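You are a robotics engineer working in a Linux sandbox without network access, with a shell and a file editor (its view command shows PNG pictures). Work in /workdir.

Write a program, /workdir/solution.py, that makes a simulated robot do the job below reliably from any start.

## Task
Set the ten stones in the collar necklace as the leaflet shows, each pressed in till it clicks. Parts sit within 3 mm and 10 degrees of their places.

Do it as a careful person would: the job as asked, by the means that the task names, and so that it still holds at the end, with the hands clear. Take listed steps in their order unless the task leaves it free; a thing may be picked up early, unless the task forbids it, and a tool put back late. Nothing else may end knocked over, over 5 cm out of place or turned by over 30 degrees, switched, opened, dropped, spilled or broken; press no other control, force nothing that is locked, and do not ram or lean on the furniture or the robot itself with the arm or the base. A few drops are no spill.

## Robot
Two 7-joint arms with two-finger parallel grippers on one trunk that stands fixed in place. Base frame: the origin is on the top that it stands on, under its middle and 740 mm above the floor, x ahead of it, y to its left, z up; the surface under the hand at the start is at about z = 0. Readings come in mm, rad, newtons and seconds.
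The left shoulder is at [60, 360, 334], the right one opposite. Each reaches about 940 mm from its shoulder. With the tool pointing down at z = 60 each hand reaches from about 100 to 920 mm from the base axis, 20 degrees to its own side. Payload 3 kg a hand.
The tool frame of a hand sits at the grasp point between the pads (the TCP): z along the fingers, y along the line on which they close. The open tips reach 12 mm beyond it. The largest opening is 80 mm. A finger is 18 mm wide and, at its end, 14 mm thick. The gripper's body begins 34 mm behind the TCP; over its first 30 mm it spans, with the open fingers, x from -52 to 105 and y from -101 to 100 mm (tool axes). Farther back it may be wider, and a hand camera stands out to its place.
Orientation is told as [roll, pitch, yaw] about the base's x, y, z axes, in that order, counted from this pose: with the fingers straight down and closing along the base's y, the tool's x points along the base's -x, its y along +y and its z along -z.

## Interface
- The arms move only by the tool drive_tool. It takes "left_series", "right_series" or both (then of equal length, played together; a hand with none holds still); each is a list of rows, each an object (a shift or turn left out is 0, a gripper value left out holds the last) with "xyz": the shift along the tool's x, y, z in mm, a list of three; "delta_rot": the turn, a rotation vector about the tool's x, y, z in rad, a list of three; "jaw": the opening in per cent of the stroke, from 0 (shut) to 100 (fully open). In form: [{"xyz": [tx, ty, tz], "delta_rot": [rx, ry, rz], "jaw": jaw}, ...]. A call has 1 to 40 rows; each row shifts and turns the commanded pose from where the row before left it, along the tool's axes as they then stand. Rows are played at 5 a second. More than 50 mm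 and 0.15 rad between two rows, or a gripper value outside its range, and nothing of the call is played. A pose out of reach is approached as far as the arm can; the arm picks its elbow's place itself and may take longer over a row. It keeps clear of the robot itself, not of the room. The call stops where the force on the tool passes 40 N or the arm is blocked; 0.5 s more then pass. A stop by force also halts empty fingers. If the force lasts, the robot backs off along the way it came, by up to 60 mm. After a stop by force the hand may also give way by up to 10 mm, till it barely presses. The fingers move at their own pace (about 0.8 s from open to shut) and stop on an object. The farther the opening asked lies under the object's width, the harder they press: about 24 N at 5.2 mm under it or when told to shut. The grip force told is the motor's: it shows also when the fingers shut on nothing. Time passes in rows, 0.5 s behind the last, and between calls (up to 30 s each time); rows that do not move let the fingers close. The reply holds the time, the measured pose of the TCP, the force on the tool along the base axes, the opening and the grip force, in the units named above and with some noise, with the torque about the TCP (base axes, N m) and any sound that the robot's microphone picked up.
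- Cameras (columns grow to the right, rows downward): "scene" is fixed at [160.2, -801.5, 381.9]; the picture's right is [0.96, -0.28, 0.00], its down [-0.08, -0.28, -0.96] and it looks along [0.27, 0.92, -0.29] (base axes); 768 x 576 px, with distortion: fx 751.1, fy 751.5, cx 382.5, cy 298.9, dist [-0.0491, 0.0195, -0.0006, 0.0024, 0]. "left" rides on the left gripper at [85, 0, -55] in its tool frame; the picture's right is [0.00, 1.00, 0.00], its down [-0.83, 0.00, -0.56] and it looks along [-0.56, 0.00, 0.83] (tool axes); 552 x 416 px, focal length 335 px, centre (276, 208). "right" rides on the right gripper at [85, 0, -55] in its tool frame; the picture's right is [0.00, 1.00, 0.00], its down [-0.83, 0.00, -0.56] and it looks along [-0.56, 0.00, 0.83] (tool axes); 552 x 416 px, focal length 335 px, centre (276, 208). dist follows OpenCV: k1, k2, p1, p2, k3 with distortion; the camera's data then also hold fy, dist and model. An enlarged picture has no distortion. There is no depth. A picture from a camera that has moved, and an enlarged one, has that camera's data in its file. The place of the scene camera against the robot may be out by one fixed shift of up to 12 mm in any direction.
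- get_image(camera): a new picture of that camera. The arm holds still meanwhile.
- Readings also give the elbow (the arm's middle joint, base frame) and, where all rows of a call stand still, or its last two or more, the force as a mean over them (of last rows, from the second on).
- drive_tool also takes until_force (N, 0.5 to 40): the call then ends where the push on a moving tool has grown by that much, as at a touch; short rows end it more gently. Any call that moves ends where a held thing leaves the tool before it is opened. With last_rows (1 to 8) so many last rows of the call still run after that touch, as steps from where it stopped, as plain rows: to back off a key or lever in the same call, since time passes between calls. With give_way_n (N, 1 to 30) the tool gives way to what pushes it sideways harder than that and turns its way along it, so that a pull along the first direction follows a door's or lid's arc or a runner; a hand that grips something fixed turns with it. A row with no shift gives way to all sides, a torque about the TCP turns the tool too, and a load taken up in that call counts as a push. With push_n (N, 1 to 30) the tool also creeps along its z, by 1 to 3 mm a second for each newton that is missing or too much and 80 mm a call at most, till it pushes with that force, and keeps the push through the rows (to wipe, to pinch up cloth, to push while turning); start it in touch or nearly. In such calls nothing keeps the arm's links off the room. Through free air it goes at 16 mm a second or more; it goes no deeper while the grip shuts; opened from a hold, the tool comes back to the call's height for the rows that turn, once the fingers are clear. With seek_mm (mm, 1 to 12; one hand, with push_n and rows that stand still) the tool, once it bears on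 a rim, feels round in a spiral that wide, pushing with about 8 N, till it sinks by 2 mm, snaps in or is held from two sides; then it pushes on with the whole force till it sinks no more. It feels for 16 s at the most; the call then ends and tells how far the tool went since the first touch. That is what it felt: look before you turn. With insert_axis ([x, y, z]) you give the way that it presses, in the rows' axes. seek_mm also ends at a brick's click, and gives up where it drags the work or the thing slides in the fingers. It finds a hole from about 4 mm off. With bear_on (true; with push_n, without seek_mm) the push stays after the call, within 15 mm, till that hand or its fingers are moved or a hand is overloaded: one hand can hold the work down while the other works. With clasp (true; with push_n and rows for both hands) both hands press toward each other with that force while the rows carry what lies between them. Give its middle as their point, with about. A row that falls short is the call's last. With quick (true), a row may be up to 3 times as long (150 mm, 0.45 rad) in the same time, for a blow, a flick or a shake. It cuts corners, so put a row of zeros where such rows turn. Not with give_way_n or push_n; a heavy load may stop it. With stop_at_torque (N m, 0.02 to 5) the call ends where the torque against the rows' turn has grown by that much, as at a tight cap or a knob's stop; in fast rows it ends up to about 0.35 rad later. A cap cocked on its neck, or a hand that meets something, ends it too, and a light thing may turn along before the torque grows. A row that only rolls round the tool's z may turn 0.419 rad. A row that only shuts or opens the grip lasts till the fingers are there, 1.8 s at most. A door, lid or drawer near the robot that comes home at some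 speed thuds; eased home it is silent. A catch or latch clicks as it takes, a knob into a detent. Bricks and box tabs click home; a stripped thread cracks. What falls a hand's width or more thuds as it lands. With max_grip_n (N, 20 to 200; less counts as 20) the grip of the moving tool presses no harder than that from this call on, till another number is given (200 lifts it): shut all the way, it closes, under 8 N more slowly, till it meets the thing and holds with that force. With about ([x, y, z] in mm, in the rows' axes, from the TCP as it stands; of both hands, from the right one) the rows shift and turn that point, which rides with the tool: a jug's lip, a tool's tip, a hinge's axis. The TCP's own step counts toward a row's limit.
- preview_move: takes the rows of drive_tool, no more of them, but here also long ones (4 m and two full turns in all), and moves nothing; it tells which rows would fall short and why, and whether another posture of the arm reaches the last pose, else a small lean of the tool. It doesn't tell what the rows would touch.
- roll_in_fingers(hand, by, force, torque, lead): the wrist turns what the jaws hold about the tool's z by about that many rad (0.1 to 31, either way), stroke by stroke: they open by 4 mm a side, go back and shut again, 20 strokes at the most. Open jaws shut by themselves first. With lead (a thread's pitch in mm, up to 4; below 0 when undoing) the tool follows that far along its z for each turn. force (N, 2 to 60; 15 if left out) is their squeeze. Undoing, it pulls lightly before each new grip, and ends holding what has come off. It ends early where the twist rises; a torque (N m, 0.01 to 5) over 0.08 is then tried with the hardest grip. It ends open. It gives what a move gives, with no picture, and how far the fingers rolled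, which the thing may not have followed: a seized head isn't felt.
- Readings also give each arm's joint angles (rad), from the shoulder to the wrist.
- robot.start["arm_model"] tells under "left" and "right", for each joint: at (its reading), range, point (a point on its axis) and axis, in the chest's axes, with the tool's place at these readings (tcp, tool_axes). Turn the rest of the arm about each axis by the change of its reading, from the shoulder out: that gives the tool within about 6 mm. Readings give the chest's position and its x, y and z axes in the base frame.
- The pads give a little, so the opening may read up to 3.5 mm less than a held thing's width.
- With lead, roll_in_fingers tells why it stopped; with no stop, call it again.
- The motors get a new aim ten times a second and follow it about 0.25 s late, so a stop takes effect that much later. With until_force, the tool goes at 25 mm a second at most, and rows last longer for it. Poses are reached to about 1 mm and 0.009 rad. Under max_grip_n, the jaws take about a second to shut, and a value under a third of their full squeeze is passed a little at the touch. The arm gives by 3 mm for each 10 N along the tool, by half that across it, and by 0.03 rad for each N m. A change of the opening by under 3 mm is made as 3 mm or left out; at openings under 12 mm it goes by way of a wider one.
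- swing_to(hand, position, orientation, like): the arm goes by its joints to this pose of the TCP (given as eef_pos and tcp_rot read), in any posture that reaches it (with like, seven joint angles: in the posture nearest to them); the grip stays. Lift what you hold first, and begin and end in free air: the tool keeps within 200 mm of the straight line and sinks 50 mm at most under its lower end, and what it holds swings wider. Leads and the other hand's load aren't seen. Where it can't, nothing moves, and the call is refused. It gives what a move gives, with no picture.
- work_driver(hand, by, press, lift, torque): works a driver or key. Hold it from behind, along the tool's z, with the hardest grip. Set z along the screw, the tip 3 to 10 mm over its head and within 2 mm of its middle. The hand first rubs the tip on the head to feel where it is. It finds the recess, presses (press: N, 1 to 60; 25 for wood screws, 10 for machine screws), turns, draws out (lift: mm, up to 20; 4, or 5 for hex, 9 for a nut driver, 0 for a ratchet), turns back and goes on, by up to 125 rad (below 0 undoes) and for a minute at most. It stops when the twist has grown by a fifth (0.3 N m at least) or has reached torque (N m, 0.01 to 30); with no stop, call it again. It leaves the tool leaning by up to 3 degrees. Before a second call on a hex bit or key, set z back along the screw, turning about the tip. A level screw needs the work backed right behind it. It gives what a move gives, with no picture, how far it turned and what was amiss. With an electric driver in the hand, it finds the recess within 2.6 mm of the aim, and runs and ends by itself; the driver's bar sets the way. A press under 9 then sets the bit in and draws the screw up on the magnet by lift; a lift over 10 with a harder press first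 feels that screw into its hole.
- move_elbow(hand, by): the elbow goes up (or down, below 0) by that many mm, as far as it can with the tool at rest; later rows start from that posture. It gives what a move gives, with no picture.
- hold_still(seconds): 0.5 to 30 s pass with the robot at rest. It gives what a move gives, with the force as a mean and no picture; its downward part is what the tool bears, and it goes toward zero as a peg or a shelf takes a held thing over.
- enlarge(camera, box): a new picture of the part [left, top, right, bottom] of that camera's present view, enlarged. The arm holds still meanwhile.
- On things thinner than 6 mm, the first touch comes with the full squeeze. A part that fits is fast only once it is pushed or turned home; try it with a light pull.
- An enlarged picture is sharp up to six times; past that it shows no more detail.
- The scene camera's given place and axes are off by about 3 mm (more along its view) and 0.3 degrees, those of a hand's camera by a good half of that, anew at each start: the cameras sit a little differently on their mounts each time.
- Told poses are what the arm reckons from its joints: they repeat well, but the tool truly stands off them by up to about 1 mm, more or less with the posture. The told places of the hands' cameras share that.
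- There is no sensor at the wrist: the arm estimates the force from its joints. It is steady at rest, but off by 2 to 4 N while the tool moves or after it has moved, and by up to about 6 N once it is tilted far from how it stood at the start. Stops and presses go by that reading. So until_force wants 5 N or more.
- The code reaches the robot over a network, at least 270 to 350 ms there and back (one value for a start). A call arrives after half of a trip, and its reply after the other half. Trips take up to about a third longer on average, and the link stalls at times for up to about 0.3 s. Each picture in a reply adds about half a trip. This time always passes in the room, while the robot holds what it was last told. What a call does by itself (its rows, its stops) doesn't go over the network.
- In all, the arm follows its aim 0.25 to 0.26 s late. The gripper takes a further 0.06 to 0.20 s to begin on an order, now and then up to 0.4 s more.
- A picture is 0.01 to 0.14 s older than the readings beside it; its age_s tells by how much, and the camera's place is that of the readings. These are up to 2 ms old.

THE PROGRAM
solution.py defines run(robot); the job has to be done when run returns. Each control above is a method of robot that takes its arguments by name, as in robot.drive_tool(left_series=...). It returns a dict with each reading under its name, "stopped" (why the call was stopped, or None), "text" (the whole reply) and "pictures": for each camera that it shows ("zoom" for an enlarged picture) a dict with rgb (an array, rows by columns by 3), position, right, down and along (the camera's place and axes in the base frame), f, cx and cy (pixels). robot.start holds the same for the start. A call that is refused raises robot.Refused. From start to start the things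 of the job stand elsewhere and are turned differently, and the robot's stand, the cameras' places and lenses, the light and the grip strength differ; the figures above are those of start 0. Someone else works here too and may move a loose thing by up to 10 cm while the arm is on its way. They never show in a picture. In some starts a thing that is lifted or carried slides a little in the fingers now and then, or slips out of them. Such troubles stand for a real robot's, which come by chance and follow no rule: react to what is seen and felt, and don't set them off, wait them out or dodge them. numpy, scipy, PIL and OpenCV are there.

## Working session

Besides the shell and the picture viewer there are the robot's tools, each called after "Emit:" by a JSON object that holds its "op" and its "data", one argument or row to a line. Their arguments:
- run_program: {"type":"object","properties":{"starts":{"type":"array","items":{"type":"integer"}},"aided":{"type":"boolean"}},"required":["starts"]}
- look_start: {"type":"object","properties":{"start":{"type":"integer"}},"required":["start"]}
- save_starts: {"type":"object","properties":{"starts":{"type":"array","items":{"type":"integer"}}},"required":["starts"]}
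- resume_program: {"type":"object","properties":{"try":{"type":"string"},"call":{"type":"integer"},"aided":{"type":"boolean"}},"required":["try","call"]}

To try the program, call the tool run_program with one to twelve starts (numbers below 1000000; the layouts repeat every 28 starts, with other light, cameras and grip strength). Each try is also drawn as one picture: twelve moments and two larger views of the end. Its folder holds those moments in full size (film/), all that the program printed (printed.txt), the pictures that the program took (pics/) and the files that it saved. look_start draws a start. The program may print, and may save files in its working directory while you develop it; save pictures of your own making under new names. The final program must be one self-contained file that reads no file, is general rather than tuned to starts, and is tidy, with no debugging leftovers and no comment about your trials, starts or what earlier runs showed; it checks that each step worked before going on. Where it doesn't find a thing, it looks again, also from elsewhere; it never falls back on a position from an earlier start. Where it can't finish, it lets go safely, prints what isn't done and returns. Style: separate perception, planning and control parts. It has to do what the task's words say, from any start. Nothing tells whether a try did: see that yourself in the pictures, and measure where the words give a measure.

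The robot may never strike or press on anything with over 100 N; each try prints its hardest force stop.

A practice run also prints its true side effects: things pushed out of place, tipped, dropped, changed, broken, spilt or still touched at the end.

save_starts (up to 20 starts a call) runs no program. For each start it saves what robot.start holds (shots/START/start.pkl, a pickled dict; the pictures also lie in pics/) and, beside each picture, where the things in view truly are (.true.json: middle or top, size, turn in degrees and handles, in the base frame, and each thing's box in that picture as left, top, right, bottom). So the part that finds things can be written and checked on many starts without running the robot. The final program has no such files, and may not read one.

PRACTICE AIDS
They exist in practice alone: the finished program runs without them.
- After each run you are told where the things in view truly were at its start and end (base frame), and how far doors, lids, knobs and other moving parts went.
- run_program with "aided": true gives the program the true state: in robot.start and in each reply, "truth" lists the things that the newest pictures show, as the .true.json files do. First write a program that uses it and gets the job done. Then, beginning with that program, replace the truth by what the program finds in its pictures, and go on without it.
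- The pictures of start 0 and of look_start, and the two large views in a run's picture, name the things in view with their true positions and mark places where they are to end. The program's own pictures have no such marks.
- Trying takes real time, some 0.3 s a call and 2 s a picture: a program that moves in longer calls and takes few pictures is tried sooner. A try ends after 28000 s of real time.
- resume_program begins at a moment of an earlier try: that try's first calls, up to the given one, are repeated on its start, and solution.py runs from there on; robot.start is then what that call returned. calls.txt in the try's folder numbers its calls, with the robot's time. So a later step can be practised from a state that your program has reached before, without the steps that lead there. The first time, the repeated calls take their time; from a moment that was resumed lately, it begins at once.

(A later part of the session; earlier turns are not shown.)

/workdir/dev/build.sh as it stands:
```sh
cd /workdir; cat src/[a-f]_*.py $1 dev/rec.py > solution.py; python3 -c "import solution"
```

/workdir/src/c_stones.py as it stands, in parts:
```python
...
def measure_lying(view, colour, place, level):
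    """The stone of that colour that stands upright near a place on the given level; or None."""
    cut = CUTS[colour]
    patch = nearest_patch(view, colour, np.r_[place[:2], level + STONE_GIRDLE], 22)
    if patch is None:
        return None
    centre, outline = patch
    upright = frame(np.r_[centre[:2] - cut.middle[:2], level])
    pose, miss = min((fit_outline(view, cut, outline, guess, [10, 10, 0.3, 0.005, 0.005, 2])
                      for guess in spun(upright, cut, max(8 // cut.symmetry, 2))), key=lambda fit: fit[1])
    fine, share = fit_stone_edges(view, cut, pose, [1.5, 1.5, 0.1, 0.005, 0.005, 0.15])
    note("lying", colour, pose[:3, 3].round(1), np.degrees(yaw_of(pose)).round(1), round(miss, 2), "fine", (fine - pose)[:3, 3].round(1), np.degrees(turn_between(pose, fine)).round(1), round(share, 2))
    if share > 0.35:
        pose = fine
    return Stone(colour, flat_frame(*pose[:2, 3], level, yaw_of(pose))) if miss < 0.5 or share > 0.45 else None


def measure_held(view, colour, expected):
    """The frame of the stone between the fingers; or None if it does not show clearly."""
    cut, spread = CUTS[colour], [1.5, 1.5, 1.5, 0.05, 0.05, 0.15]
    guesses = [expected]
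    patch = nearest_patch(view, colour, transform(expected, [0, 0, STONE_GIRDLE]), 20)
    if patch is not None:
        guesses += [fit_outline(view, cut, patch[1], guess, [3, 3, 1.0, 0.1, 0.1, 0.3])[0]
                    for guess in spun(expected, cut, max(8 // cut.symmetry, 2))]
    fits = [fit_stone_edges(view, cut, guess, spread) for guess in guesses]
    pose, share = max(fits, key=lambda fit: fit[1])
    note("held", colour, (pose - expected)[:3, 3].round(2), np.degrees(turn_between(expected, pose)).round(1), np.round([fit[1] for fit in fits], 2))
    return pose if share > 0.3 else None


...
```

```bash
        return (behind < 120 and abs(place[1]) < 500
                and all(distance((x, y), bezel.cut.middle[:2] + (bezel.x, bezel.y)) > 12 for bezel in self.filled))

    def leaflet_gap(self, points, width=LEAFLET_WIDTH):
        behind, sideways, up = transform(inverse(self.leaflet), points).T
        off_face = up * np.cos(LEAFLET_SLOPE) - behind * np.sin(LEAFLET_SLOPE)
        return np.max([off_face, up - LEAFLET_HEIGHT, np.abs(sideways) - width / 2 - 15], 0).min()

    def floor_gap(self, points):
        """How far points stay off the bench's top, the pad, the plate and the bezels' rims."""
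        points = transform(inverse(self.collar), points)
        prisms = [(PAD, PAD_TOP)] + [(bezel.outline(BEZEL_OUTSIDE), BEZEL_RIM) for bezel in BEZELS]
        over_plate = points[on_plate(*points[:, :2].T), 2] - PLATE_TOP
        return min(points[:, 2].min(), over_plate.min(initial=np.inf), *(prism_gap(points, *prism) for prism in prisms))

    def fixture_gap(self, points):
        """How far points stay off the clamps and the stones that are set."""
        points = transform(inverse(self.collar), points)
        prisms = [(bracket, 9.0) for bracket in PAD_BRACKETS] + [(clamp, 36.0) for clamp in NECK_CLAMPS]
        prisms += [(bezel.outline(0), BEZEL_FLOOR + STONE_TOP) for bezel in self.filled]
        return min(prism_gap(points, *prism) for prism in prisms)

    def stone_gap(self, points, but=None):
        gaps = [np.inf]
        for stone in self.loose:
            if stone is not but:
                corners = transform(stone.pose, np.vstack([stone.cut.foot, stone.cut.gem.points]))
                gaps.append(prism_gap(points, corners[ConvexHull(corners[:, :2]).vertices, :2], corners[:, 2].max()))
        return min(gaps)

    def body_gap(self, station):
        pose = station_frame(station)
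        body = transform(pose, HAND_BODY)
        low = body[body[:, 2] < 60]
        gaps = [self.leaflet_gap(body), self.leaflet_gap(transform(pose, FINGER_SPAN))]
        if len(low):
            gaps += [self.fixture_gap(low), self.floor_gap(low), self.stone_gap(low)]
        return min(gaps)

    def back_row_gap(self, station):
        """How far the hand stays in front of the row that the leaflet and the stock stand in."""
        return self.leaflet_gap(transform(station_frame(station), HAND_BODY), width=np.inf)

    def finger_gap(self, station, opening, but=None):
        """How far the fingertips stay off the things beside them; below 0 if they would touch down."""
        points = transform(station_frame(station), finger_points(opening))
        if self.floor_gap(points) < 1.0:
            return -1.0
        return min(self.fixture_gap(points), self.stone_gap(points, but), self.leaflet_gap(points))

    def is_clear(self, path):
        """Whether the hand's body stays off the bench's things along a list of stations."""
        return all(self.body_gap(station) > 2 for start, end in zip(path, path[1:])
                   for station in steps_between(start, end, 25, 0.15))


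def routes(start, end, hub):
    """Ways from one station to another: up, across and down; straight, or turning over the hub."""
    for least in (TRAVEL_LEVEL, 170.0):
        leave, arrive = at_level(start, max(start[2], least)), at_level(end, max(end[2], least))
        yield [start, leave, arrive, end]
        yield [start, leave, np.r_[hub[:2], leave[2:]], np.r_[hub[:2], arrive[2:]], arrive, end]


def viewing_station(target, yaw, reach):
    """The station with the fingers down at which the camera looks at a target from so far."""
    pose = station_frame([0, 0, 0, 0, 0, yaw])
    return np.r_[target - transform(pose @ CAMERA_IN_TOOL, [0, 0, reach]), 0, 0, yaw]


def crowding(hand, station):
    """A cost for poses that bring the hand close to the robot's own column or shoulders."""
    outline = transform(station_frame(station), HAND_BODY)[:, :2]
    cost = max(320 - distance(station, SHOULDERS[hand]), 0) / 25
    for place, radius in [((0, 0), 75), (SHOULDERS["left"], 115), (SHOULDERS["right"], 115)]:
        cost += max(radius - np.linalg.norm(outline - place, axis=1).min(), 0) / 8
    return cost


# ======================================================================================
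# Planning: grips and settings
# ======================================================================================

@dataclass
class Grip:
    """A way to take a stone. The fingers close across the direction angle of its own frame."""
    hand: str
    angle: float
    lean: np.ndarray
    station: np.ndarray
    width: float
    opening: float
    cost: float


def grip_across(cut, angle):
    """For fingers that close across the direction angle of a stone's own frame: the point between
    their contacts, the stone's width there, and how far the contacts are from facing each other."""
    along, across = cut.outline @ heading(angle), cut.outline @ heading(angle + np.pi / 2)
    first, second = along[across > across.max() - 0.3], along[across < across.min() + 0.3]
    skew = max(first.min() - second.max(), second.min() - first.max(), 0)
    middle = heading(angle) * (first.mean() + second.mean()) / 2
    return middle + heading(angle + np.pi / 2) * (across.max() + across.min()) / 2, np.ptp(across), skew


def make_grip(bench, stone, hand, angle, lean):
    """That grip on an upright stone, or None if there is no room for it."""
    middle, width, skew = grip_across(stone.cut, angle)
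    slant = np.linalg.norm(lean)
    position = transform(stone.pose, np.r_[middle, GRIP_HEIGHT + 4 * slant])
    station = wound(hand, station_frame(np.r_[position, lean, yaw_of(stone.pose) + angle]))
    if station is None:
        return None
    body_room = bench.body_gap(station)
    if body_room < 3:
        return None
    opening = next((width + extra for extra in (14, 10, 6)
                    if bench.finger_gap(station, width + extra, stone) > 1 + extra / 5), None)
    if opening is None:
        return None
    cost = 0.5 * skew + 0.15 * (width - 17) + 12 * slant + 0.2 * (14 - opening + width)
    cost += 0.2 * max(15 - min(body_room, bench.back_row_gap(station)), 0)
    cost += 0.4 * abs(wrist_angle(hand, station) + 0.2) + max(-SIDES[hand] * position[1], 0) / 120
    return Grip(hand, angle, lean, station, width, opening, cost + crowding(hand, station))


def plan_settings(bench, hand, places, in_tool, width):
    """Stations that bring a held stone to one of some frames, with their costs, best first."""
    options = []
    for place in places:
        station = wound(hand, place @ inverse(in_tool))
        if station is None:
            continue
        room = bench.finger_gap(station, width + 5)
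        if room > 0.8 and bench.body_gap(station) > 5:
            cost = 0.5 * abs(station[5] + 0.4 * SIDES[hand]) + 0.4 * max(5 - room, 0)
            options.append((cost, station))
    return sorted(options, key=lambda option: option[0])


def plan_grips(bench, stone, bezel):
    """Ways to take an upright stone for a bezel, best first."""
    grips, known_settings = [], {}
    for angle in np.radians(np.arange(0, 360, 7.5)):
        leans = [np.zeros(2)]
        if abs(wrapped(yaw_of(stone.pose) + angle - yaw_of(bench.leaflet))) < 0.6:
            leans.append(-0.17 * bench.leaflet[:2, 1])
        for lean in leans:
            for hand in SIDES:
                grip = make_grip(bench, stone, hand, angle, lean)
                if grip is None:
                    continue
                key = hand, round(wrapped(angle, 2 * np.pi / stone.cut.symmetry), 3), lean.any()
                if key not in known_settings:
                    in_tool = inverse(station_frame(grip.station)) @ stone.pose
                    known_settings[key] = plan_settings(bench, hand, bezel.seats(bench.collar), in_tool, grip.width)
                grip.cost += known_settings[key][0][0] if known_settings[key] else 6.0
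                grips.append(grip)
    return sorted(grips, key=lambda grip: grip.cost)
EOF
python3 - <<'EOF'
p='/workdir/src/a_shapes.py';s=open(p).read()
s=s.replace('''    def __str__(self):
        side''','''    def seats(self, collar):
        """All the frames, in the base frame, in which its stone fits."""
        count = self.cut.symmetry
        return [collar @ self.seat @ flat_frame(0, 0, 0, 2 * np.pi * k / count) for k in range(count)]

    def outline(self, margin):
        return grown(self.cut.outline, margin) + [self.x, self.y]

    def __str__(self):
        side''')
open(p,'w').write(s)
p='/workdir/src/b_vision.py';s=open(p).read()
s=s.replace('''                polygon = grown(bezel.cut.outline, margin) + [bezel.x, bezel.y]
                self.detail.append((*ring(polygon, z, 1.6), least, most))''','''                self.detail.append((*ring(bezel.outline(margin), z, 1.6), least, most))''')
s=s.replace("[0.4] * 3 + [0.002] * 3, (0.8, 0.6, 0.5))","[0.5] * 3 + [0.002] * 3, (0.8, 0.6, 0.5))")
open(p,'w').write(s)
p='/workdir/src/e_arm.py';s=open(p).read()
s=s.replace('''        self.sounds = ""
''','''        self.held = None
        self.sounds = ""
''',1)
s=s.replace('''class Arm:
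    """Moves one hand, keeps track of its commanded station and takes its pictures."""
''','''class Arm:
    """Moves one hand, keeps track of its commanded station and takes its pictures.

    collar is the collar's frame as this hand sees it; held is a stone with its pose in the tool's frame.
    """
''')
open(p,'w').write(s)
EOF
cat > src/f_task.py <<'EOF'


# ======================================================================================
# Control: the job
# ======================================================================================

# Places (x, sideways) and forward leans from which a hand looks over its half of the bench.
LOOKOUTS = [(330, 170, 0.2), (300, 170, 0.75), (440, 330, 0.3), (400, 60, 0.45), (330, 330, 0.7)]
# Points of the collar that a hand looks at to set its camera right, and its yaws there.
CALIBRATION_VIEWS = [(-70, 0, 0.6), (-75, 45, -0.2), (-75, -45, -0.2), (-70, 0, -1.3)]
APPROACH_HEIGHT, HOVER_HEIGHT = 26.0, 13.0
# How far below its seat a stone is commanded, in turn, till it clicks: about 14 to 33 N.
PRESS_DEPTHS = (5.5, 8.0, 10.5, 12.5)
ATTEMPTS = 8


def lookout_station(hand, x, sideways, lean):
    return np.array([x, SIDES[hand] * sideways, HIGH_LEVEL, 0, lean, 0], float)


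def parking(hand):
    return np.array([500, SIDES[hand] * 360, 420, 0, 0, 0], float)


class Setter:
    """Does the job, step by step."""

    def __init__(self, robot):
        self.arms = {hand: Arm(robot, hand) for hand in SIDES}
        self.bench = None
        self.lost_near = None

    # ---- moving about

    def route(self, arm, end):
        """A way for the arm to a station that clears the bench and the robot; or None."""
        if arm.kinematics.posture(end) is None:
            return None
        paths = routes(arm.station, end, self.bench.neck - [60, 0, 0])
        return next((path for path in paths if self.bench.is_clear(path) and arm.can_follow(path)), None)

    def travel(self, arm, end, **options):
        path = self.route(arm, end)
        if path is None:
            raise Trouble(f"the {arm.hand} hand has no clear way")
        arm.follow(path[1:], **options)

    def rise(self, arm):
        """Lift the empty hand to where it can travel."""
        if arm.station[2] < TRAVEL_LEVEL:
            arm.follow([at_level(arm.station, TRAVEL_LEVEL)])
        arm.straighten()

    def park(self, arm):
        if not np.allclose(arm.station, parking(arm.hand)):
            self.rise(arm)
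            self.travel(arm, parking(arm.hand))

    def make_ready(self, arm):
        """Park the other arm, and lift this one."""
        for other in self.arms.values():
            if other is not arm:
                self.park(other)
        self.rise(arm)

    def arms_for(self, place):
        """The arms, the one that is better placed to work there first."""
        return sorted(self.arms.values(), key=lambda arm: abs(distance(place, SHOULDERS[arm.hand]) - 430))

    def go_and_view(self, place, reach, yaws=(0, -0.7, 0.7, -1.5, 1.5, 2.4, -2.4)):
        """Bring a hand's camera to look at a place from so far. Gives the arm, or None if none can."""
        for arm in self.arms_for(place):
            self.make_ready(arm)
            for yaw in yaws:
                station = wound(arm.hand, station_frame(viewing_station(place, yaw, reach)))
                path = None if station is None else self.route(arm, station)
                if path is not None:
                    arm.follow(path[1:], opening=FULL_OPENING)
                    return arm
        return None

    # ---- looking

    def get_bearings(self):
        """Find the collar and the leaflet, and set each hand's camera right on the collar."""
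        for arm in self.arms.values():
            top = at_level(arm.station, max(arm.station[2], HIGH_LEVEL))
            arm.follow([top, parking(arm.hand)], opening=FULL_OPENING)
        views, collar, leaflet = [], None, None
        for lookout in LOOKOUTS:
            for arm in self.arms.values():
                arm.straighten()
                arm.follow([lookout_station(arm.hand, *lookout)])
                views.append(arm.picture())
                arm.follow([parking(arm.hand)])
                if collar is None:
                    collar = find_collar(views[-1])
            leaflet = find_leaflet(views)
            if collar is not None and leaflet is not None:
                break
        else:
            raise Trouble("the collar or its leaflet is not to be seen")
        note("collar", collar[:2, 3], np.degrees(yaw_of(collar)), "leaflet", leaflet[:2, 3], np.degrees(yaw_of(leaflet)))
        self.bench = Bench(collar, leaflet)
        for arm in self.arms.values():
            self.calibrate(arm)

    def calibrate(self, arm):
        parts = transform(self.bench.collar, at_height([[-108, 0], [-55, 62], [-55, -62]], PLATE_TOP))
        wide_views, close_views = [], []
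        for x, y, yaw in CALIBRATION_VIEWS:
            self.make_ready(arm)
            target = transform(self.bench.collar, [x, y * SIDES[arm.hand], PLATE_TOP])
            path = self.route(arm, viewing_station(target, yaw * SIDES[arm.hand], 190))
            if path is not None:
                arm.follow(path[1:])
                wide_views.append(arm.picture())
                close_views += [arm.close_up(part, 110) for part in parts]
        arm.collar, arm.mount = calibrate(wide_views, close_views, self.bench.collar)
        note("calibrated", arm.hand, len(wide_views), arm.collar[:2, 3].round(2), np.degrees(yaw_of(arm.collar)).round(2), arm.mount[:3, 3].round(2), (turn_between(np.eye(4), arm.mount) * 1000).round(1))
        self.bench.collar = arm.collar

    def stones(self, colour):
        return [stone for stone in self.bench.loose if stone.colour == colour]

    def is_missing(self, colour):
        """Whether more stones of a colour are needed than have been found standing upright."""
        return (sum(bezel.colour == colour for bezel in self.bench.empty)
                > sum(stone.measured for stone in self.stones(colour)))

    def look_around(self, arm):
        """Add the stones that the hand's camera sees from where it is, and that are not known yet."""
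        bench, view = self.bench, arm.picture()
        for colour in CUTS:
            for place in sightings(view, colour, bench.level_at):
                level = bench.level_at(place)
                like_gold = colour == "yellow" and level > 0 and self.lost_near is None
                known = [stone for stone in self.stones(colour) if distance(place, stone.middle) < 10]
                if like_gold or any(stone.measured for stone in known) or not bench.may_hold_stone(place):
                    continue
                stone = measure_lying(arm.close_up(place, 60), colour, place, level)
                if stone is not None or not known:
                    self.record(stone or Stone(colour, frame(np.r_[place[:2], level]), measured=False))

    def record(self, stone):
        """Note a stone, in place of what was thought to lie there."""
        self.bench.loose = [other for other in self.bench.loose if distance(other.middle, stone.middle) > 14]
        self.bench.loose.append(stone)

    def survey(self, colours):
        """Look over the bench till no stone of these colours is missing."""
        for lookout in LOOKOUTS:
            for arm in reversed(self.arms.values()):
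                if not any(self.is_missing(colour) for colour in colours):
                    return
                self.make_ready(arm)
                path = self.route(arm, lookout_station(arm.hand, *lookout))
                if path is not None:
                    arm.follow(path[1:], opening=FULL_OPENING)
                    self.look_around(arm)

    def search(self, colour):
        """Look for a stone that is lost: where that happened, then all over the bench."""
        if self.lost_near is not None:
            arm = self.go_and_view(np.r_[self.lost_near[:2], 10], 280)
            if arm is not None:
                self.look_around(arm)
        if not self.stones(colour):
            self.survey([colour])

    # ---- taking a stone and putting it down

    def choose_grip(self, stone, bezel):
        """The arm, its grip and its way to just above that."""
        for k, grip in enumerate(plan_grips(self.bench, stone, bezel)):
            arm = self.arms[grip.hand]
            if arm.kinematics.posture(grip.station) is None:
                continue
            self.make_ready(arm)
            path = self.route(arm, grip.station)
            if path is not None:
                note("grip", k, grip.hand, grip.station.round(2), round(grip.width, 1), round(grip.cost, 2), len(path))
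                return arm, grip, path[1:-1] + [raised(grip.station, APPROACH_HEIGHT)]
        raise Trouble(f"no hand can get at the {stone.colour} stone")

    def confirm(self, arm, stone):
        """Measure a stone again from close by, and look for others that have come near it."""
        self.bench.loose.remove(stone)
        seen = measure_lying(arm.close_up(stone.middle, 60), stone.colour, stone.middle, stone.pose[2, 3])
        if seen is not None:
            turn = wrapped(yaw_of(seen.pose) - yaw_of(stone.pose), 2 * np.pi / stone.cut.symmetry)
            seen.pose = flat_frame(*seen.pose[:3, 3], yaw_of(stone.pose) + turn)
            self.record(seen)
        self.look_around(arm)
        if seen is None:
            self.lost_near = stone.middle
            raise Trouble(f"the {stone.colour} stone is no longer where it was")
        return seen

    def pick(self, stone, bezel):
        """Take a stone that stands upright. Gives the arm that holds it."""
        arm, planned, path = self.choose_grip(stone, bezel)
        arm.follow(path, opening=planned.opening)
        stone = self.confirm(arm, stone)
        grip = make_grip(self.bench, stone, planned.hand, planned.angle, planned.lean)
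        if grip is None or distance(grip.station, arm.station) > 8 or abs(grip.station[5] - arm.station[5]) > 0.3:
            raise Trouble(f"the {stone.colour} stone needs another grip")
        path = [raised(grip.station, APPROACH_HEIGHT), grip.station]
        if not arm.can_follow([arm.station] + path):
            raise Trouble(f"the {stone.colour} stone needs another grip")
        arm.follow(path[:1], opening=grip.opening)
        arm.follow(path[1:], step=5, until_force=12)
        arm.set_jaws(0)
        self.bench.loose.remove(stone)
        arm.held = Stone(stone.colour, inverse(arm.pose) @ stone.pose)
        note("gap", arm.gap, "width", round(grip.width, 1), "force", arm.reading[f"{arm.hand}_finger_force"])
        self.check_hold(arm)
        return arm

    def check_hold(self, arm):
        if arm.gap < 11:
            raise Trouble(f"the {arm.held.colour} stone is not in the fingers")

    def measure_hold(self, arm):
        """See how the stone sits in the fingers."""
        self.check_hold(arm)
        stone = arm.held
        view = arm.close_up(transform(arm.pose, stone.middle), 44)
        seen = measure_held(view, stone.colour, arm.pose @ stone.pose)
        if seen is not None:
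            stone.pose = inverse(arm.pose) @ seen

    def let_go(self, arm):
        """Take the load off, open the fingers a little and lift them clear."""
        arm.push_to(max(arm.pose[2, 3], arm.station[2]), step=4)
        arm.set_jaws(arm.gap + 6.5)
        arm.held = None
        arm.follow([raised(arm.station, 25)], step=10)

    def put_down(self, arm):
        """Stand the held stone on the pad in the middle of the neck."""
        stone, neck = arm.held, self.bench.neck
        places = [flat_frame(*neck, yaw) for yaw in np.radians(np.arange(0, 360, 15))]
        for _, station in plan_settings(self.bench, arm.hand, places, stone.pose, arm.gap + 1.5):
            path = self.route(arm, station)
            if path is not None:
                arm.follow(path[1:-1] + [raised(station, 6)], step=25)
                arm.push_to(station[2] - 0.8)
                self.record(Stone(stone.colour, station_frame(station) @ stone.pose))
                self.let_go(arm)
                return
        raise Trouble(f"the {stone.colour} stone cannot be put down")

    # ---- setting a stone

    def setting(self, arm, bezel, collar):
        """The station that puts the held stone into its seat."""
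        settings = plan_settings(self.bench, arm.hand, bezel.seats(collar), arm.held.pose, arm.gap + 1.5)
        stations = [station for _, station in settings if arm.kinematics.posture(station) is not None]
        height = transform(inverse(arm.held.pose), [0, 0, 0])[2]
        if not stations or height > GRIP_HEIGHT + 3:
            raise Trouble(f"the {bezel.colour} stone cannot be set as it sits in the fingers")
        return stations[0]

    def aim(self, arm, bezel):
        """Hold the stone over its bezel and look at both. Gives the station that seats it."""
        self.travel(arm, raised(self.setting(arm, bezel, arm.collar), HOVER_HEIGHT), step=25)
        self.measure_hold(arm)
        seat = transform(arm.collar, bezel.seat[:3, 3])
        collar, share = refit_collar(arm.close_up(seat, 100), arm.collar, self.bench.empty, seat)
        note("hover collar", (transform(collar, bezel.seat[:3, 3]) - seat).round(2), round(share, 2))
        options = [station for _, station in plan_settings(self.bench, arm.hand, bezel.seats(
            collar if share > 0.25 else arm.collar), arm.held.pose, arm.gap + 1.5)]
        station = min(options, key=lambda station: abs(station[5] - arm.station[5]), default=None)
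        if station is None or abs(station[5] - arm.station[5]) > 0.3:
            raise Trouble(f"the {bezel.colour} stone has shifted in the fingers")
        return station

    def insert(self, arm, bezel):
        """Lower the held stone into its bezel. Gives the station that seats it."""
        for offset in (0.0, 0.0, 1.2, -1.2):
            station = self.aim(arm, bezel)
            station[:2] += offset * heading(station[5])
            arm.follow([raised(station, HOVER_HEIGHT - 3)])
            arm.settle(raised(station, 5.5))
            before = arm.lag
            short = arm.push_to(station[2] - 0.5) - 0.5
            note("entry", station.round(2), "lag", before[:3].round(2), "short", round(short, 2), arm.lag[:2].round(2), arm.reading[f"{arm.hand}_ft_force"])
            if short < 2.0:
                return station
            arm.follow([raised(station, HOVER_HEIGHT)], step=5)
        raise Trouble(f"the {bezel.colour} stone does not go into its bezel")

    def press(self, arm, seated_z):
        """Press harder and harder till the stone clicks. Gives whether it did."""
        for depth in PRESS_DEPTHS:
            if "snap" not in arm.sounds:
                short = arm.push_to(seated_z - depth) - depth
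                note("press", depth, round(short, 2), arm.lag[:2].round(2), arm.reading[f"{arm.hand}_ft_force"], arm.sounds)
        return "snap" in arm.sounds

    def press_on_top(self, arm, bezel):
        """Press a stone that stands in its bezel with the shut fingertips. Gives whether it clicked."""
        top = transform(arm.collar @ bezel.seat, bezel.cut.middle * [1, 1, 2])
        station = np.r_[top + [0, 0, FINGER_TIP], 0, 0, arm.station[5]]
        arm.follow([at_level(arm.station, station[2] + 12), raised(station, 12)], opening=0)
        arm.set_jaws(0)
        clicked = self.press(arm, station[2])
        arm.follow([raised(station, 12)], step=4)
        arm.set_jaws(30)
        return clicked

    def shows_seated(self, arm, bezel):
        middle = transform(arm.collar @ bezel.seat, bezel.cut.middle)
        return is_seated(arm.close_up(middle, 50), bezel, arm.collar)

    def place(self, arm, bezel):
        """Set the held stone, and check that it clicked and sits right."""
        bench = self.bench
        seats = plan_settings(bench, arm.hand, bezel.seats(arm.collar), arm.held.pose, arm.gap + 1.5)
        yaw = seats[0][1][5] if seats else -0.4 * SIDES[arm.hand]
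        self.travel(arm, np.r_[bench.neck[:2], TRAVEL_LEVEL, 0, 0, yaw], step=25)
        self.measure_hold(arm)
        arm.sounds = ""
        station = self.insert(arm, bezel)
        clicked = self.press(arm, station[2])
        self.let_go(arm)
        seated = self.shows_seated(arm, bezel)
        if seated and not clicked:
            clicked = self.press_on_top(arm, bezel)
        if not clicked:
            self.lost_near = station[:3]
            raise Trouble(f"the {bezel.colour} stone did not click")
        if not seated:
            note("NOT SEATED")
        bench.filled.append(bezel)

    def recover(self):
        """After a step that failed: put down what is held, and note where a stone was lost."""
        for arm in self.arms.values():
            if arm.held is None:
                continue
            arm.play([STILL] * 5)
            if arm.gap < 11:
                self.lost_near, arm.held = arm.station[:3], None
                arm.set_jaws(25)
            else:
                self.put_down(arm)

    def set_stone(self, bezel):
        seat = transform(self.bench.collar, bezel.seat[:3, 3])
        for _ in range(ATTEMPTS):
            try:
                self.recover()
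                if not self.stones(bezel.colour):
                    self.search(bezel.colour)
                stones = [stone for stone in self.stones(bezel.colour) if stone.measured]
                if not stones:
                    raise Trouble(f"no {bezel.colour} stone is to be seen")
                stone = min(stones, key=lambda stone: distance(stone.middle, seat))
                self.place(self.pick(stone, bezel), bezel)
                self.lost_near = None
                return
            except Trouble as trouble:
                print(f"{bezel}: {trouble}")


def run(robot):
    setter = Setter(robot)
    setter.get_bearings()
    setter.survey(CUTS)
    for bezel in BEZELS:
        note("-----", bezel)
        setter.set_stone(bezel)
    for arm in setter.arms.values():
        setter.park(arm)
    print("not set:", [str(bezel) for bezel in setter.bench.empty])
EOF
python3 - <<'EOF'
p='/workdir/src/c_stones.py';s=open(p).read()
s=s.replace('''def fit_outline(''','''def sightings(view, colour, level_at):
    """The places where a view shows something like a stone of that colour, on the pad or beside it."""
    places = []
    for on_pad_level, _ in colour_patches(view, colour, PAD_TOP + STONE_GIRDLE):
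        pixel = view.project(on_pad_level)
        places.append(view.on_level(pixel, level_at(on_pad_level) + STONE_GIRDLE))
    return places


def fit_outline(''',1)
open(p,'w').write(s)
p='/workdir/dev/rec.py';s=open(p).read()
s=s.replace("'refit_collar','fit_stone_edges')","'refit_collar','is_seated')")
s=s.replace("note('   pv',r['text'][:170])","note('   pv',r['text'][10:110])")
s=s.replace("else None for x in a[1:]]","else BEZELS.index(x) if isinstance(x,Bezel) else None for x in a[1:]]")
s=s.replace("_tb.print_exc();print(","print(")
s=s.replace("print('#'*3,'real'","print('.\\n'*700,'#'*3,'real'")
open(p,'w').write(s)
EOF
sh dev/build.sh; cat > dev/t4.py <<'EOF'
from viz import *
import time
for run,st in((11,3),(9,9)):
  D=load(run,st)
  for c in D['calls']:
    v=view_of(D,c);t=time.time()
    if c['fn']=='measure_lying' and D['log'][c['pic']]['n']<100: S.measure_lying(v,*c['args'])
    if c['fn']=='measure_held': S.measure_held(v,*c['args']);print(time.time()-t)
b=S.Bench(S.flat_frame(396,-40,0,0),S.flat_frame(540,-80,0,-.08))
for col,bz in(('purple',0),('red',1),('pink',2),('green',4)):
    st=S.Stone(col,S.flat_frame(420,-200,0,1.));b.loose=[st]+[S.Stone('blue',S.flat_frame(200,40*k,0,0)) for k in range(9)]
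    t0=time.time();g=S.plan_grips(b,st,S.BEZELS[bz]);print(time.time()-t0,len(g),g[0])
EOF
python3 dev/t4.py
```

```text
[  0     0] lying red [ 428.  -214.1   -0. ] 44.2 0.1 fine [-0.2  0.1  0. ] [-0.   0.1 -0.3] 0.97
[  0     0] lying green [ 334.5 -200.4   -0.1] 59.6 0.14 fine [-0.4  0.1 -0. ] [0.1 0.1 0.5] 0.77
[  0     0] lying green [239.1 112.6  -0.3] 60.6 2.77 fine [-0.4  1.3  0. ] [ 0.  -0.1 -5.6] 0.94
[  0     0] lying pink [402.9  94.3  -0.1] 14.1 0.23 fine [-0.  -0.2  0. ] [ 0.1 -0.1  1.4] 0.75
[  0     0] lying pink [ 477.5 -238.8   -0. ] 10.6 0.11 fine [-0.1  0.   0. ] [-0.1 -0.  -2.1] 0.86
[  0     0] lying yellow [401.2 146.2  -0.1] 15.0 0.33 fine [ 0.2  0.3 -0. ] [-0.1  0.   0.2] 0.88
[  0     0] lying blue [ 357.3 -377.5   -0.1] 29.3 0.14 fine [-0.1  0.2 -0. ] [-0.1  0.1  1.9] 0.94
[  0     0] lying purple [334.4 166.6  -0. ] -122.5 0.09 fine [-0.3 -0.   0. ] [-0.1 -0.  -0.7] 0.78
[  0     0] lying green [238.8 115.2  -0.1] 54.7 0.17 fine [ 0.   0.3 -0. ] [-0.1 -0.2  0.5] 0.81
[  0     0] lying blue [292.8 285.8  -0.1] -15.0 0.17 fine [-0.  -0.1  0. ] [-0.  -0.   1.9] 0.89
[  0     0] lying yellow [  97.1 -132.7    0. ] 11.0 0.33 fine [-0.4  0.1 -0. ] [-0.   0.1  1. ] 0.74
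[  0     0] lying pink [402.8  95.7   0.1] -13.4 0.08 fine [0.1 0.  0. ] [-0.1  0.1 -1.4] 0.95
[  0     0] lying pink [403.   95.6   0.2] 15.7 0.14 fine [0.1 0.2 0. ] [-0.1  0.1 -0.1] 0.98
[  0     0] lying pink [402.9  95.6   0.2] 15.0 0.08 fine [-0.   0.2  0.1] [-0.1 -0.   0.5] 0.92
[  0     0] lying pink [402.9  95.6   0.2] 16.6 0.06 fine [-0.1  0.1  0.1] [-0.1 -0.1 -1.1] 0.92
[  0     0] lying pink [402.8  95.7   0.1] 15.3 0.05 fine [-0.1  0.   0.1] [-0.  -0.1  0. ] 0.89
[  0     0] lying purple [329.9 126.7  -0.1] 75.9 0.12 fine [ 0.  -0.2 -0. ] [ 0.  -0.1  0.3] 0.72
[  0     0] lying green [ 306.4 -227.3   -0.1] 68.4 0.16 fine [-0.2  0.1 -0. ] [ 0.   0.1 -0.9] 0.69
[  0     0] lying yellow [ 379.  -291.    -0.2] 15.3 0.7 fine [-0.1  0.  -0. ] [-0.   0.1 -8.4] 0.71
[  0     0] lying blue [ 372.1 -243.9   -0. ] -1.3 0.12 fine [-0.1  0.1 -0. ] [-0.   0.  -0.2] 0.84
[  0     0] lying green [413.1 295.2  -0.2] 17.0 0.2 fine [-0.1 -0.  -0. ] [-0.1 -0.1  0.9] 0.75
[  0     0] lying pink [456.1 210.1   0.1] 5.5 0.1 fine [-0.2  0.   0. ] [-0.  -0.1 -0.8] 0.76
[  0     0] lying yellow [516.5 220.9   0.1] 16.6 0.38 fine [0.6 0.2 0. ] [ 0.  -0.   1.4] 0.9
[  0     0] lying blue [313.3 173.8   0. ] -5.4 0.08 fine [-0.1  0.  -0. ] [ 0.1 -0.3 -1.4] 0.65
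[  0     0] lying red [ 100.6 -198.    -0.2] 32.6 0.29 fine [ 0.4  0.1 -0. ] [-0.1 -0.  -0.6] 0.95
[  0     0] lying pink [ 184.9 -173.    -0.1] -5.8 0.16 fine [0.4 0.  0. ] [0.  0.1 1.4] 0.86
[  0     0] lying yellow [ 378.6 -290.1   -0.2] 3.0 0.75 fine [ 0.1 -0.  -0. ] [0.1 0.  3.3] 0.75
[  0     0] lying yellow [ 377.9 -290.9   -0.1] 9.5 0.22 fine [-0.1  0.  -0. ] [ 0.1  0.  -1.2] 0.72
[  0     0] lying purple [331.5 126.9  -0.1] 76.1 0.06 fine [-0.1 -0.1  0.1] [-0.  -0.3 -0.4] 0.88
[  0     0] held purple [ 0.63 -1.11  0.06] [ 0.  -0.1  0.4] [0.93 0.93 0.93 0.37 0.39 0.22 0.21 0.32 0.93]
0.15691399574279785
0.8660125732421875 59 Grip(hand='right', angle=np.float64(0.2617993877991494), lean=array([0., 0.]), station=array([ 420.   , -200.   ,   18.4  ,    0.   ,    0.   ,    1.262]), width=np.float64(18.352590699492296), opening=np.float64(32.352590699492296), cost=np.float64(0.5294189343122375))
0.9182419776916504 70 Grip(hand='right', angle=np.float64(0.0), lean=array([0., 0.]), station=array([ 420. , -200. ,   18.4,    0. ,    0. ,    1. ]), width=np.float64(21.0), opening=np.float64(35.0), cost=np.float64(0.9527102681683098))
1.3543694019317627 76 Grip(hand='right', angle=np.float64(6.021385919380437), lean=array([0., 0.]), station=array([ 420.   , -200.   ,   18.4  ,    0.   ,    0.   ,    0.738]), width=np.float64(16.42073904691416), opening=np.float64(30.42073904691416), cost=np.float64(0.03020167618619818))
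1.0657744407653809 76 Grip(hand='right', angle=np.float64(0.0), lean=array([0., 0.]), station=array([ 420. , -200. ,   18.4,    0. ,    0. ,    1. ]), width=np.float64(18.0), opening=np.float64(32.0), cost=np.float64(0.5027102681683082))
```

```bash
cd /workdir && python3 - <<'EOF'
p='/workdir/src/c_stones.py';s=open(p).read()
s=s.replace("if miss < 0.5 or share > 0.45 else None","if miss < 0.3 or share > 0.5 else None").replace("return pose if share > 0.3 else None","return pose if share > 0.45 else None")
open(p,'w').write(s)
p='/workdir/dev/rec.py';s=open(p).read()
s=s.replace("print('.\\n'*700,'#'*3,'real'","print('#'*2000,'real'")
open(p,'w').write(s)
EOF
sh dev/build.sh
```

```text
(no output)
```

Emit:
{"op": "run_program", "data": {
  "starts": [9,3]
}}

```text
start 9: the program ran to its end; ended at 63 s after 61 calls; force stops 0; side effects: none; picture: runs/012_start9/film.png
truly, at the start (base frame, mm): oval stone middle [100.0, -197.0, 8.0], turned 122.0 degrees; pear stone middle [332.0, 132.0, 8.0], turned -14.0 degrees; square stone middle [412.0, 294.0, 8.0], turned -162.0 degrees; round stone middle [371.0, -244.0, 8.0], turned 179.0 degrees; round stone middle [516.0, 220.0, 8.0], turned -73.0 degrees; round stone middle [184.0, -173.0, 8.0], turned -124.0 degrees; square stone middle [305.0, -227.0, 8.0], turned -113.0 degrees; round stone middle [312.0, 173.0, 8.0], turned -96.0 degrees; round stone middle [377.0, -291.0, 8.0], turned 126.0 degrees; round stone middle [455.0, 209.0, 8.0], turned -25.0 degrees; sealed paste carton middle [690.0, 360.0, 45.0], turned -86.0 degrees; leaflet middle [636.0, -82.0, 133.0], turned -95.0 degrees; end loop middle [425.0, -656.0, 16.0], turned -90.0 degrees
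truly, at the end (base frame, mm): oval stone middle [100.0, -197.0, 8.0], turned 122.0 degrees; pear stone middle [332.0, 132.0, 8.0], turned -14.0 degrees; square stone middle [412.0, 294.0, 8.0], turned -162.0 degrees; round stone middle [371.0, -244.0, 8.0], turned 179.0 degrees; round stone middle [516.0, 220.0, 8.0], turned -73.0 degrees; round stone middle [184.0, -173.0, 8.0], turned -124.0 degrees; square stone middle [305.0, -227.0, 8.0], turned -113.0 degrees; round stone middle [312.0, 173.0, 8.0], turned -96.0 degrees; round stone middle [377.0, -291.0, 8.0], turned 126.0 degrees; round stone middle [455.0, 209.0, 8.0], turned -25.0 degrees; leaflet middle [636.0, -82.0, 133.0], turned -95.0 degrees; sealed paste carton middle [690.0, 360.0, 45.0], turned -86.0 degrees
ion.py", line 1159, in get_bearings
    self.calibrate(arm)
    ~~~~~~~~~~~~~~^^^^^
  File "solution.py", line 1172, in calibrate
    arm.collar, arm.mount = calibrate(wide_views, close_views, self.bench.collar)
                            ~~~~~~~~~^^^^^^^^^^^^^^^^^^^^^^^^^^^^^^^^^^^^^^^^^^^^
  File "solution.py", line 471, in calibrate
    raise Trouble("the collar's edges are not where they were expected")
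<run_path>.Trouble: the collar's edges are not where they were expected

################################################################################################################################################################################################################################################################################################################################################################################################################################################################################################################################################################################################################################################################################################################################################################################################################################################################################################################################################################################################################################################################################################################################################################################################################################################################################################################################################################################################################################################################################################################################################################################################################################################################################################################################################################################################################################################################################################################################################################################################################################################################################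 real 49 cpu 3

start 3: the program ran to its end; ended at 559 s after 436 calls; force stops 0; side effects: none; picture: runs/012_start3/film.png
truly, at the start (base frame, mm): oval stone middle [426.0, -214.0, 8.0], turned 134.0 degrees; pear stone middle [331.0, 162.0, 8.0], turned 147.0 degrees; square stone middle [238.0, 114.0, 8.0], turned -35.0 degrees; round stone middle [355.0, -376.0, 8.0], turned 121.0 degrees; round stone middle [401.0, 147.0, 8.0], turned 105.0 degrees; round stone middle [476.0, -238.0, 8.0], turned -171.0 degrees; square stone middle [333.0, -200.0, 8.0], turned -30.0 degrees; round stone middle [292.0, 285.0, 8.0], turned -133.0 degrees; round stone middle [95.0, -132.0, 8.0], turned -47.0 degrees; round stone middle [402.0, 95.0, 8.0], turned -15.0 degrees; leaflet middle [636.0, 5.0, 133.0], turned -93.0 degrees; sealed paste carton middle [690.0, 360.0, 45.0], turned -86.0 degrees
truly, at the end (base frame, mm): oval stone middle [307.0, -40.0, 31.0], turned 90.0 degrees; pear stone middle [261.0, -40.0, 31.0], turned -90.0 degrees; square stone middle [315.0, -3.0, 31.0], turned 0.0 degrees; round stone middle [337.0, -106.0, 31.0], turned 120.0 degrees; round stone middle [368.0, 44.0, 31.0], turned 121.0 degrees; round stone middle [277.0, -76.0, 31.0], turned -150.0 degrees; square stone middle [315.0, -77.0, 31.0], turned 1.0 degrees; round stone middle [337.0, 26.0, 31.0], turned 151.0 degrees; round stone middle [368.0, -124.0, 31.0], turned 30.0 degrees; round stone middle [277.0, -4.0, 31.0], turned 60.0 degrees; sealed paste carton middle [690.0, 360.0, 45.0], turned -86.0 degrees
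.97  0.82] [ 0.4  0.  -0.7] [0.94 0.95 0.95]
[352   540] held blue [-0.02  0.14  0.1 ] [ 0.1 -0.1  0.6] [0.91 0.89 0.89]
[353   540] hover collar [ 0.36 -0.12  0.32] 0.46
[356   545] entry [ 341.04 -107.91   41.2    -0.01   -0.      0.  ] lag [0.16 0.31 0.1 ] short 1.9 [-1.24  0.81] [-4.8, 3.7, 6.4]
[357   547]    >>  snap
[357   547] press 5.5 0.6 [-1.44  1.21] [-9.6, 3.9, 17.7] snap
[361   552] seated right blue stone [-1.02  0.77  0.71] [-0.4 -0.2 -0.3] 0.97 0.94
not set: []
#############################################################################################################################################################################################################################################################################################################################################################################################################################################################################################################################################################################################################################################################################################################################################################################################################################################################################################################################################################################################################################################################################################################################################################################################################################################################################################################################################################################################################################################################################################################################################################################################################################################################################################################################################################################################################################################################################################################################################################################################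################################################################################### real 453 cpu 19
```

```bash
cd /workdir; grep -v -e ' lying ' -e '####' -e ' pv ' runs/012_start9/printed.txt | cut -c1-200
```

```text
[  8    16] collar [394. -42.] 0.0 leaflet [542. -70.] -5.0
[ 29    35] calibration share 0.79
[ 29    35] calibrated left 4 [395.9  -40.46] -0.17 [ 1.53 -0.19  0.87] [-3.7  1.3  0.8]
[ 52    61] calibration share 0.33
Traceback (most recent call last):
  File "solution.py", line 1465, in run
    try: _run(_Rec(robot))
         ~~~~^^^^^^^^^^^^^
  File "solution.py", line 1423, in run
    setter.get_bearings()
    ~~~~~~~~~~~~~~~~~~~^^
  File "solution.py", line 1159, in get_bearings
    self.calibrate(arm)
    ~~~~~~~~~~~~~~^^^^^
  File "solution.py", line 1172, in calibrate
    arm.collar, arm.mount = calibrate(wide_views, close_views, self.bench.collar)
                            ~~~~~~~~~^^^^^^^^^^^^^^^^^^^^^^^^^^^^^^^^^^^^^^^^^^^^
  File "solution.py", line 471, in calibrate
    raise Trouble("the collar's edges are not where they were expected")
<run_path>.Trouble: the collar's edges are not where they were expected
```

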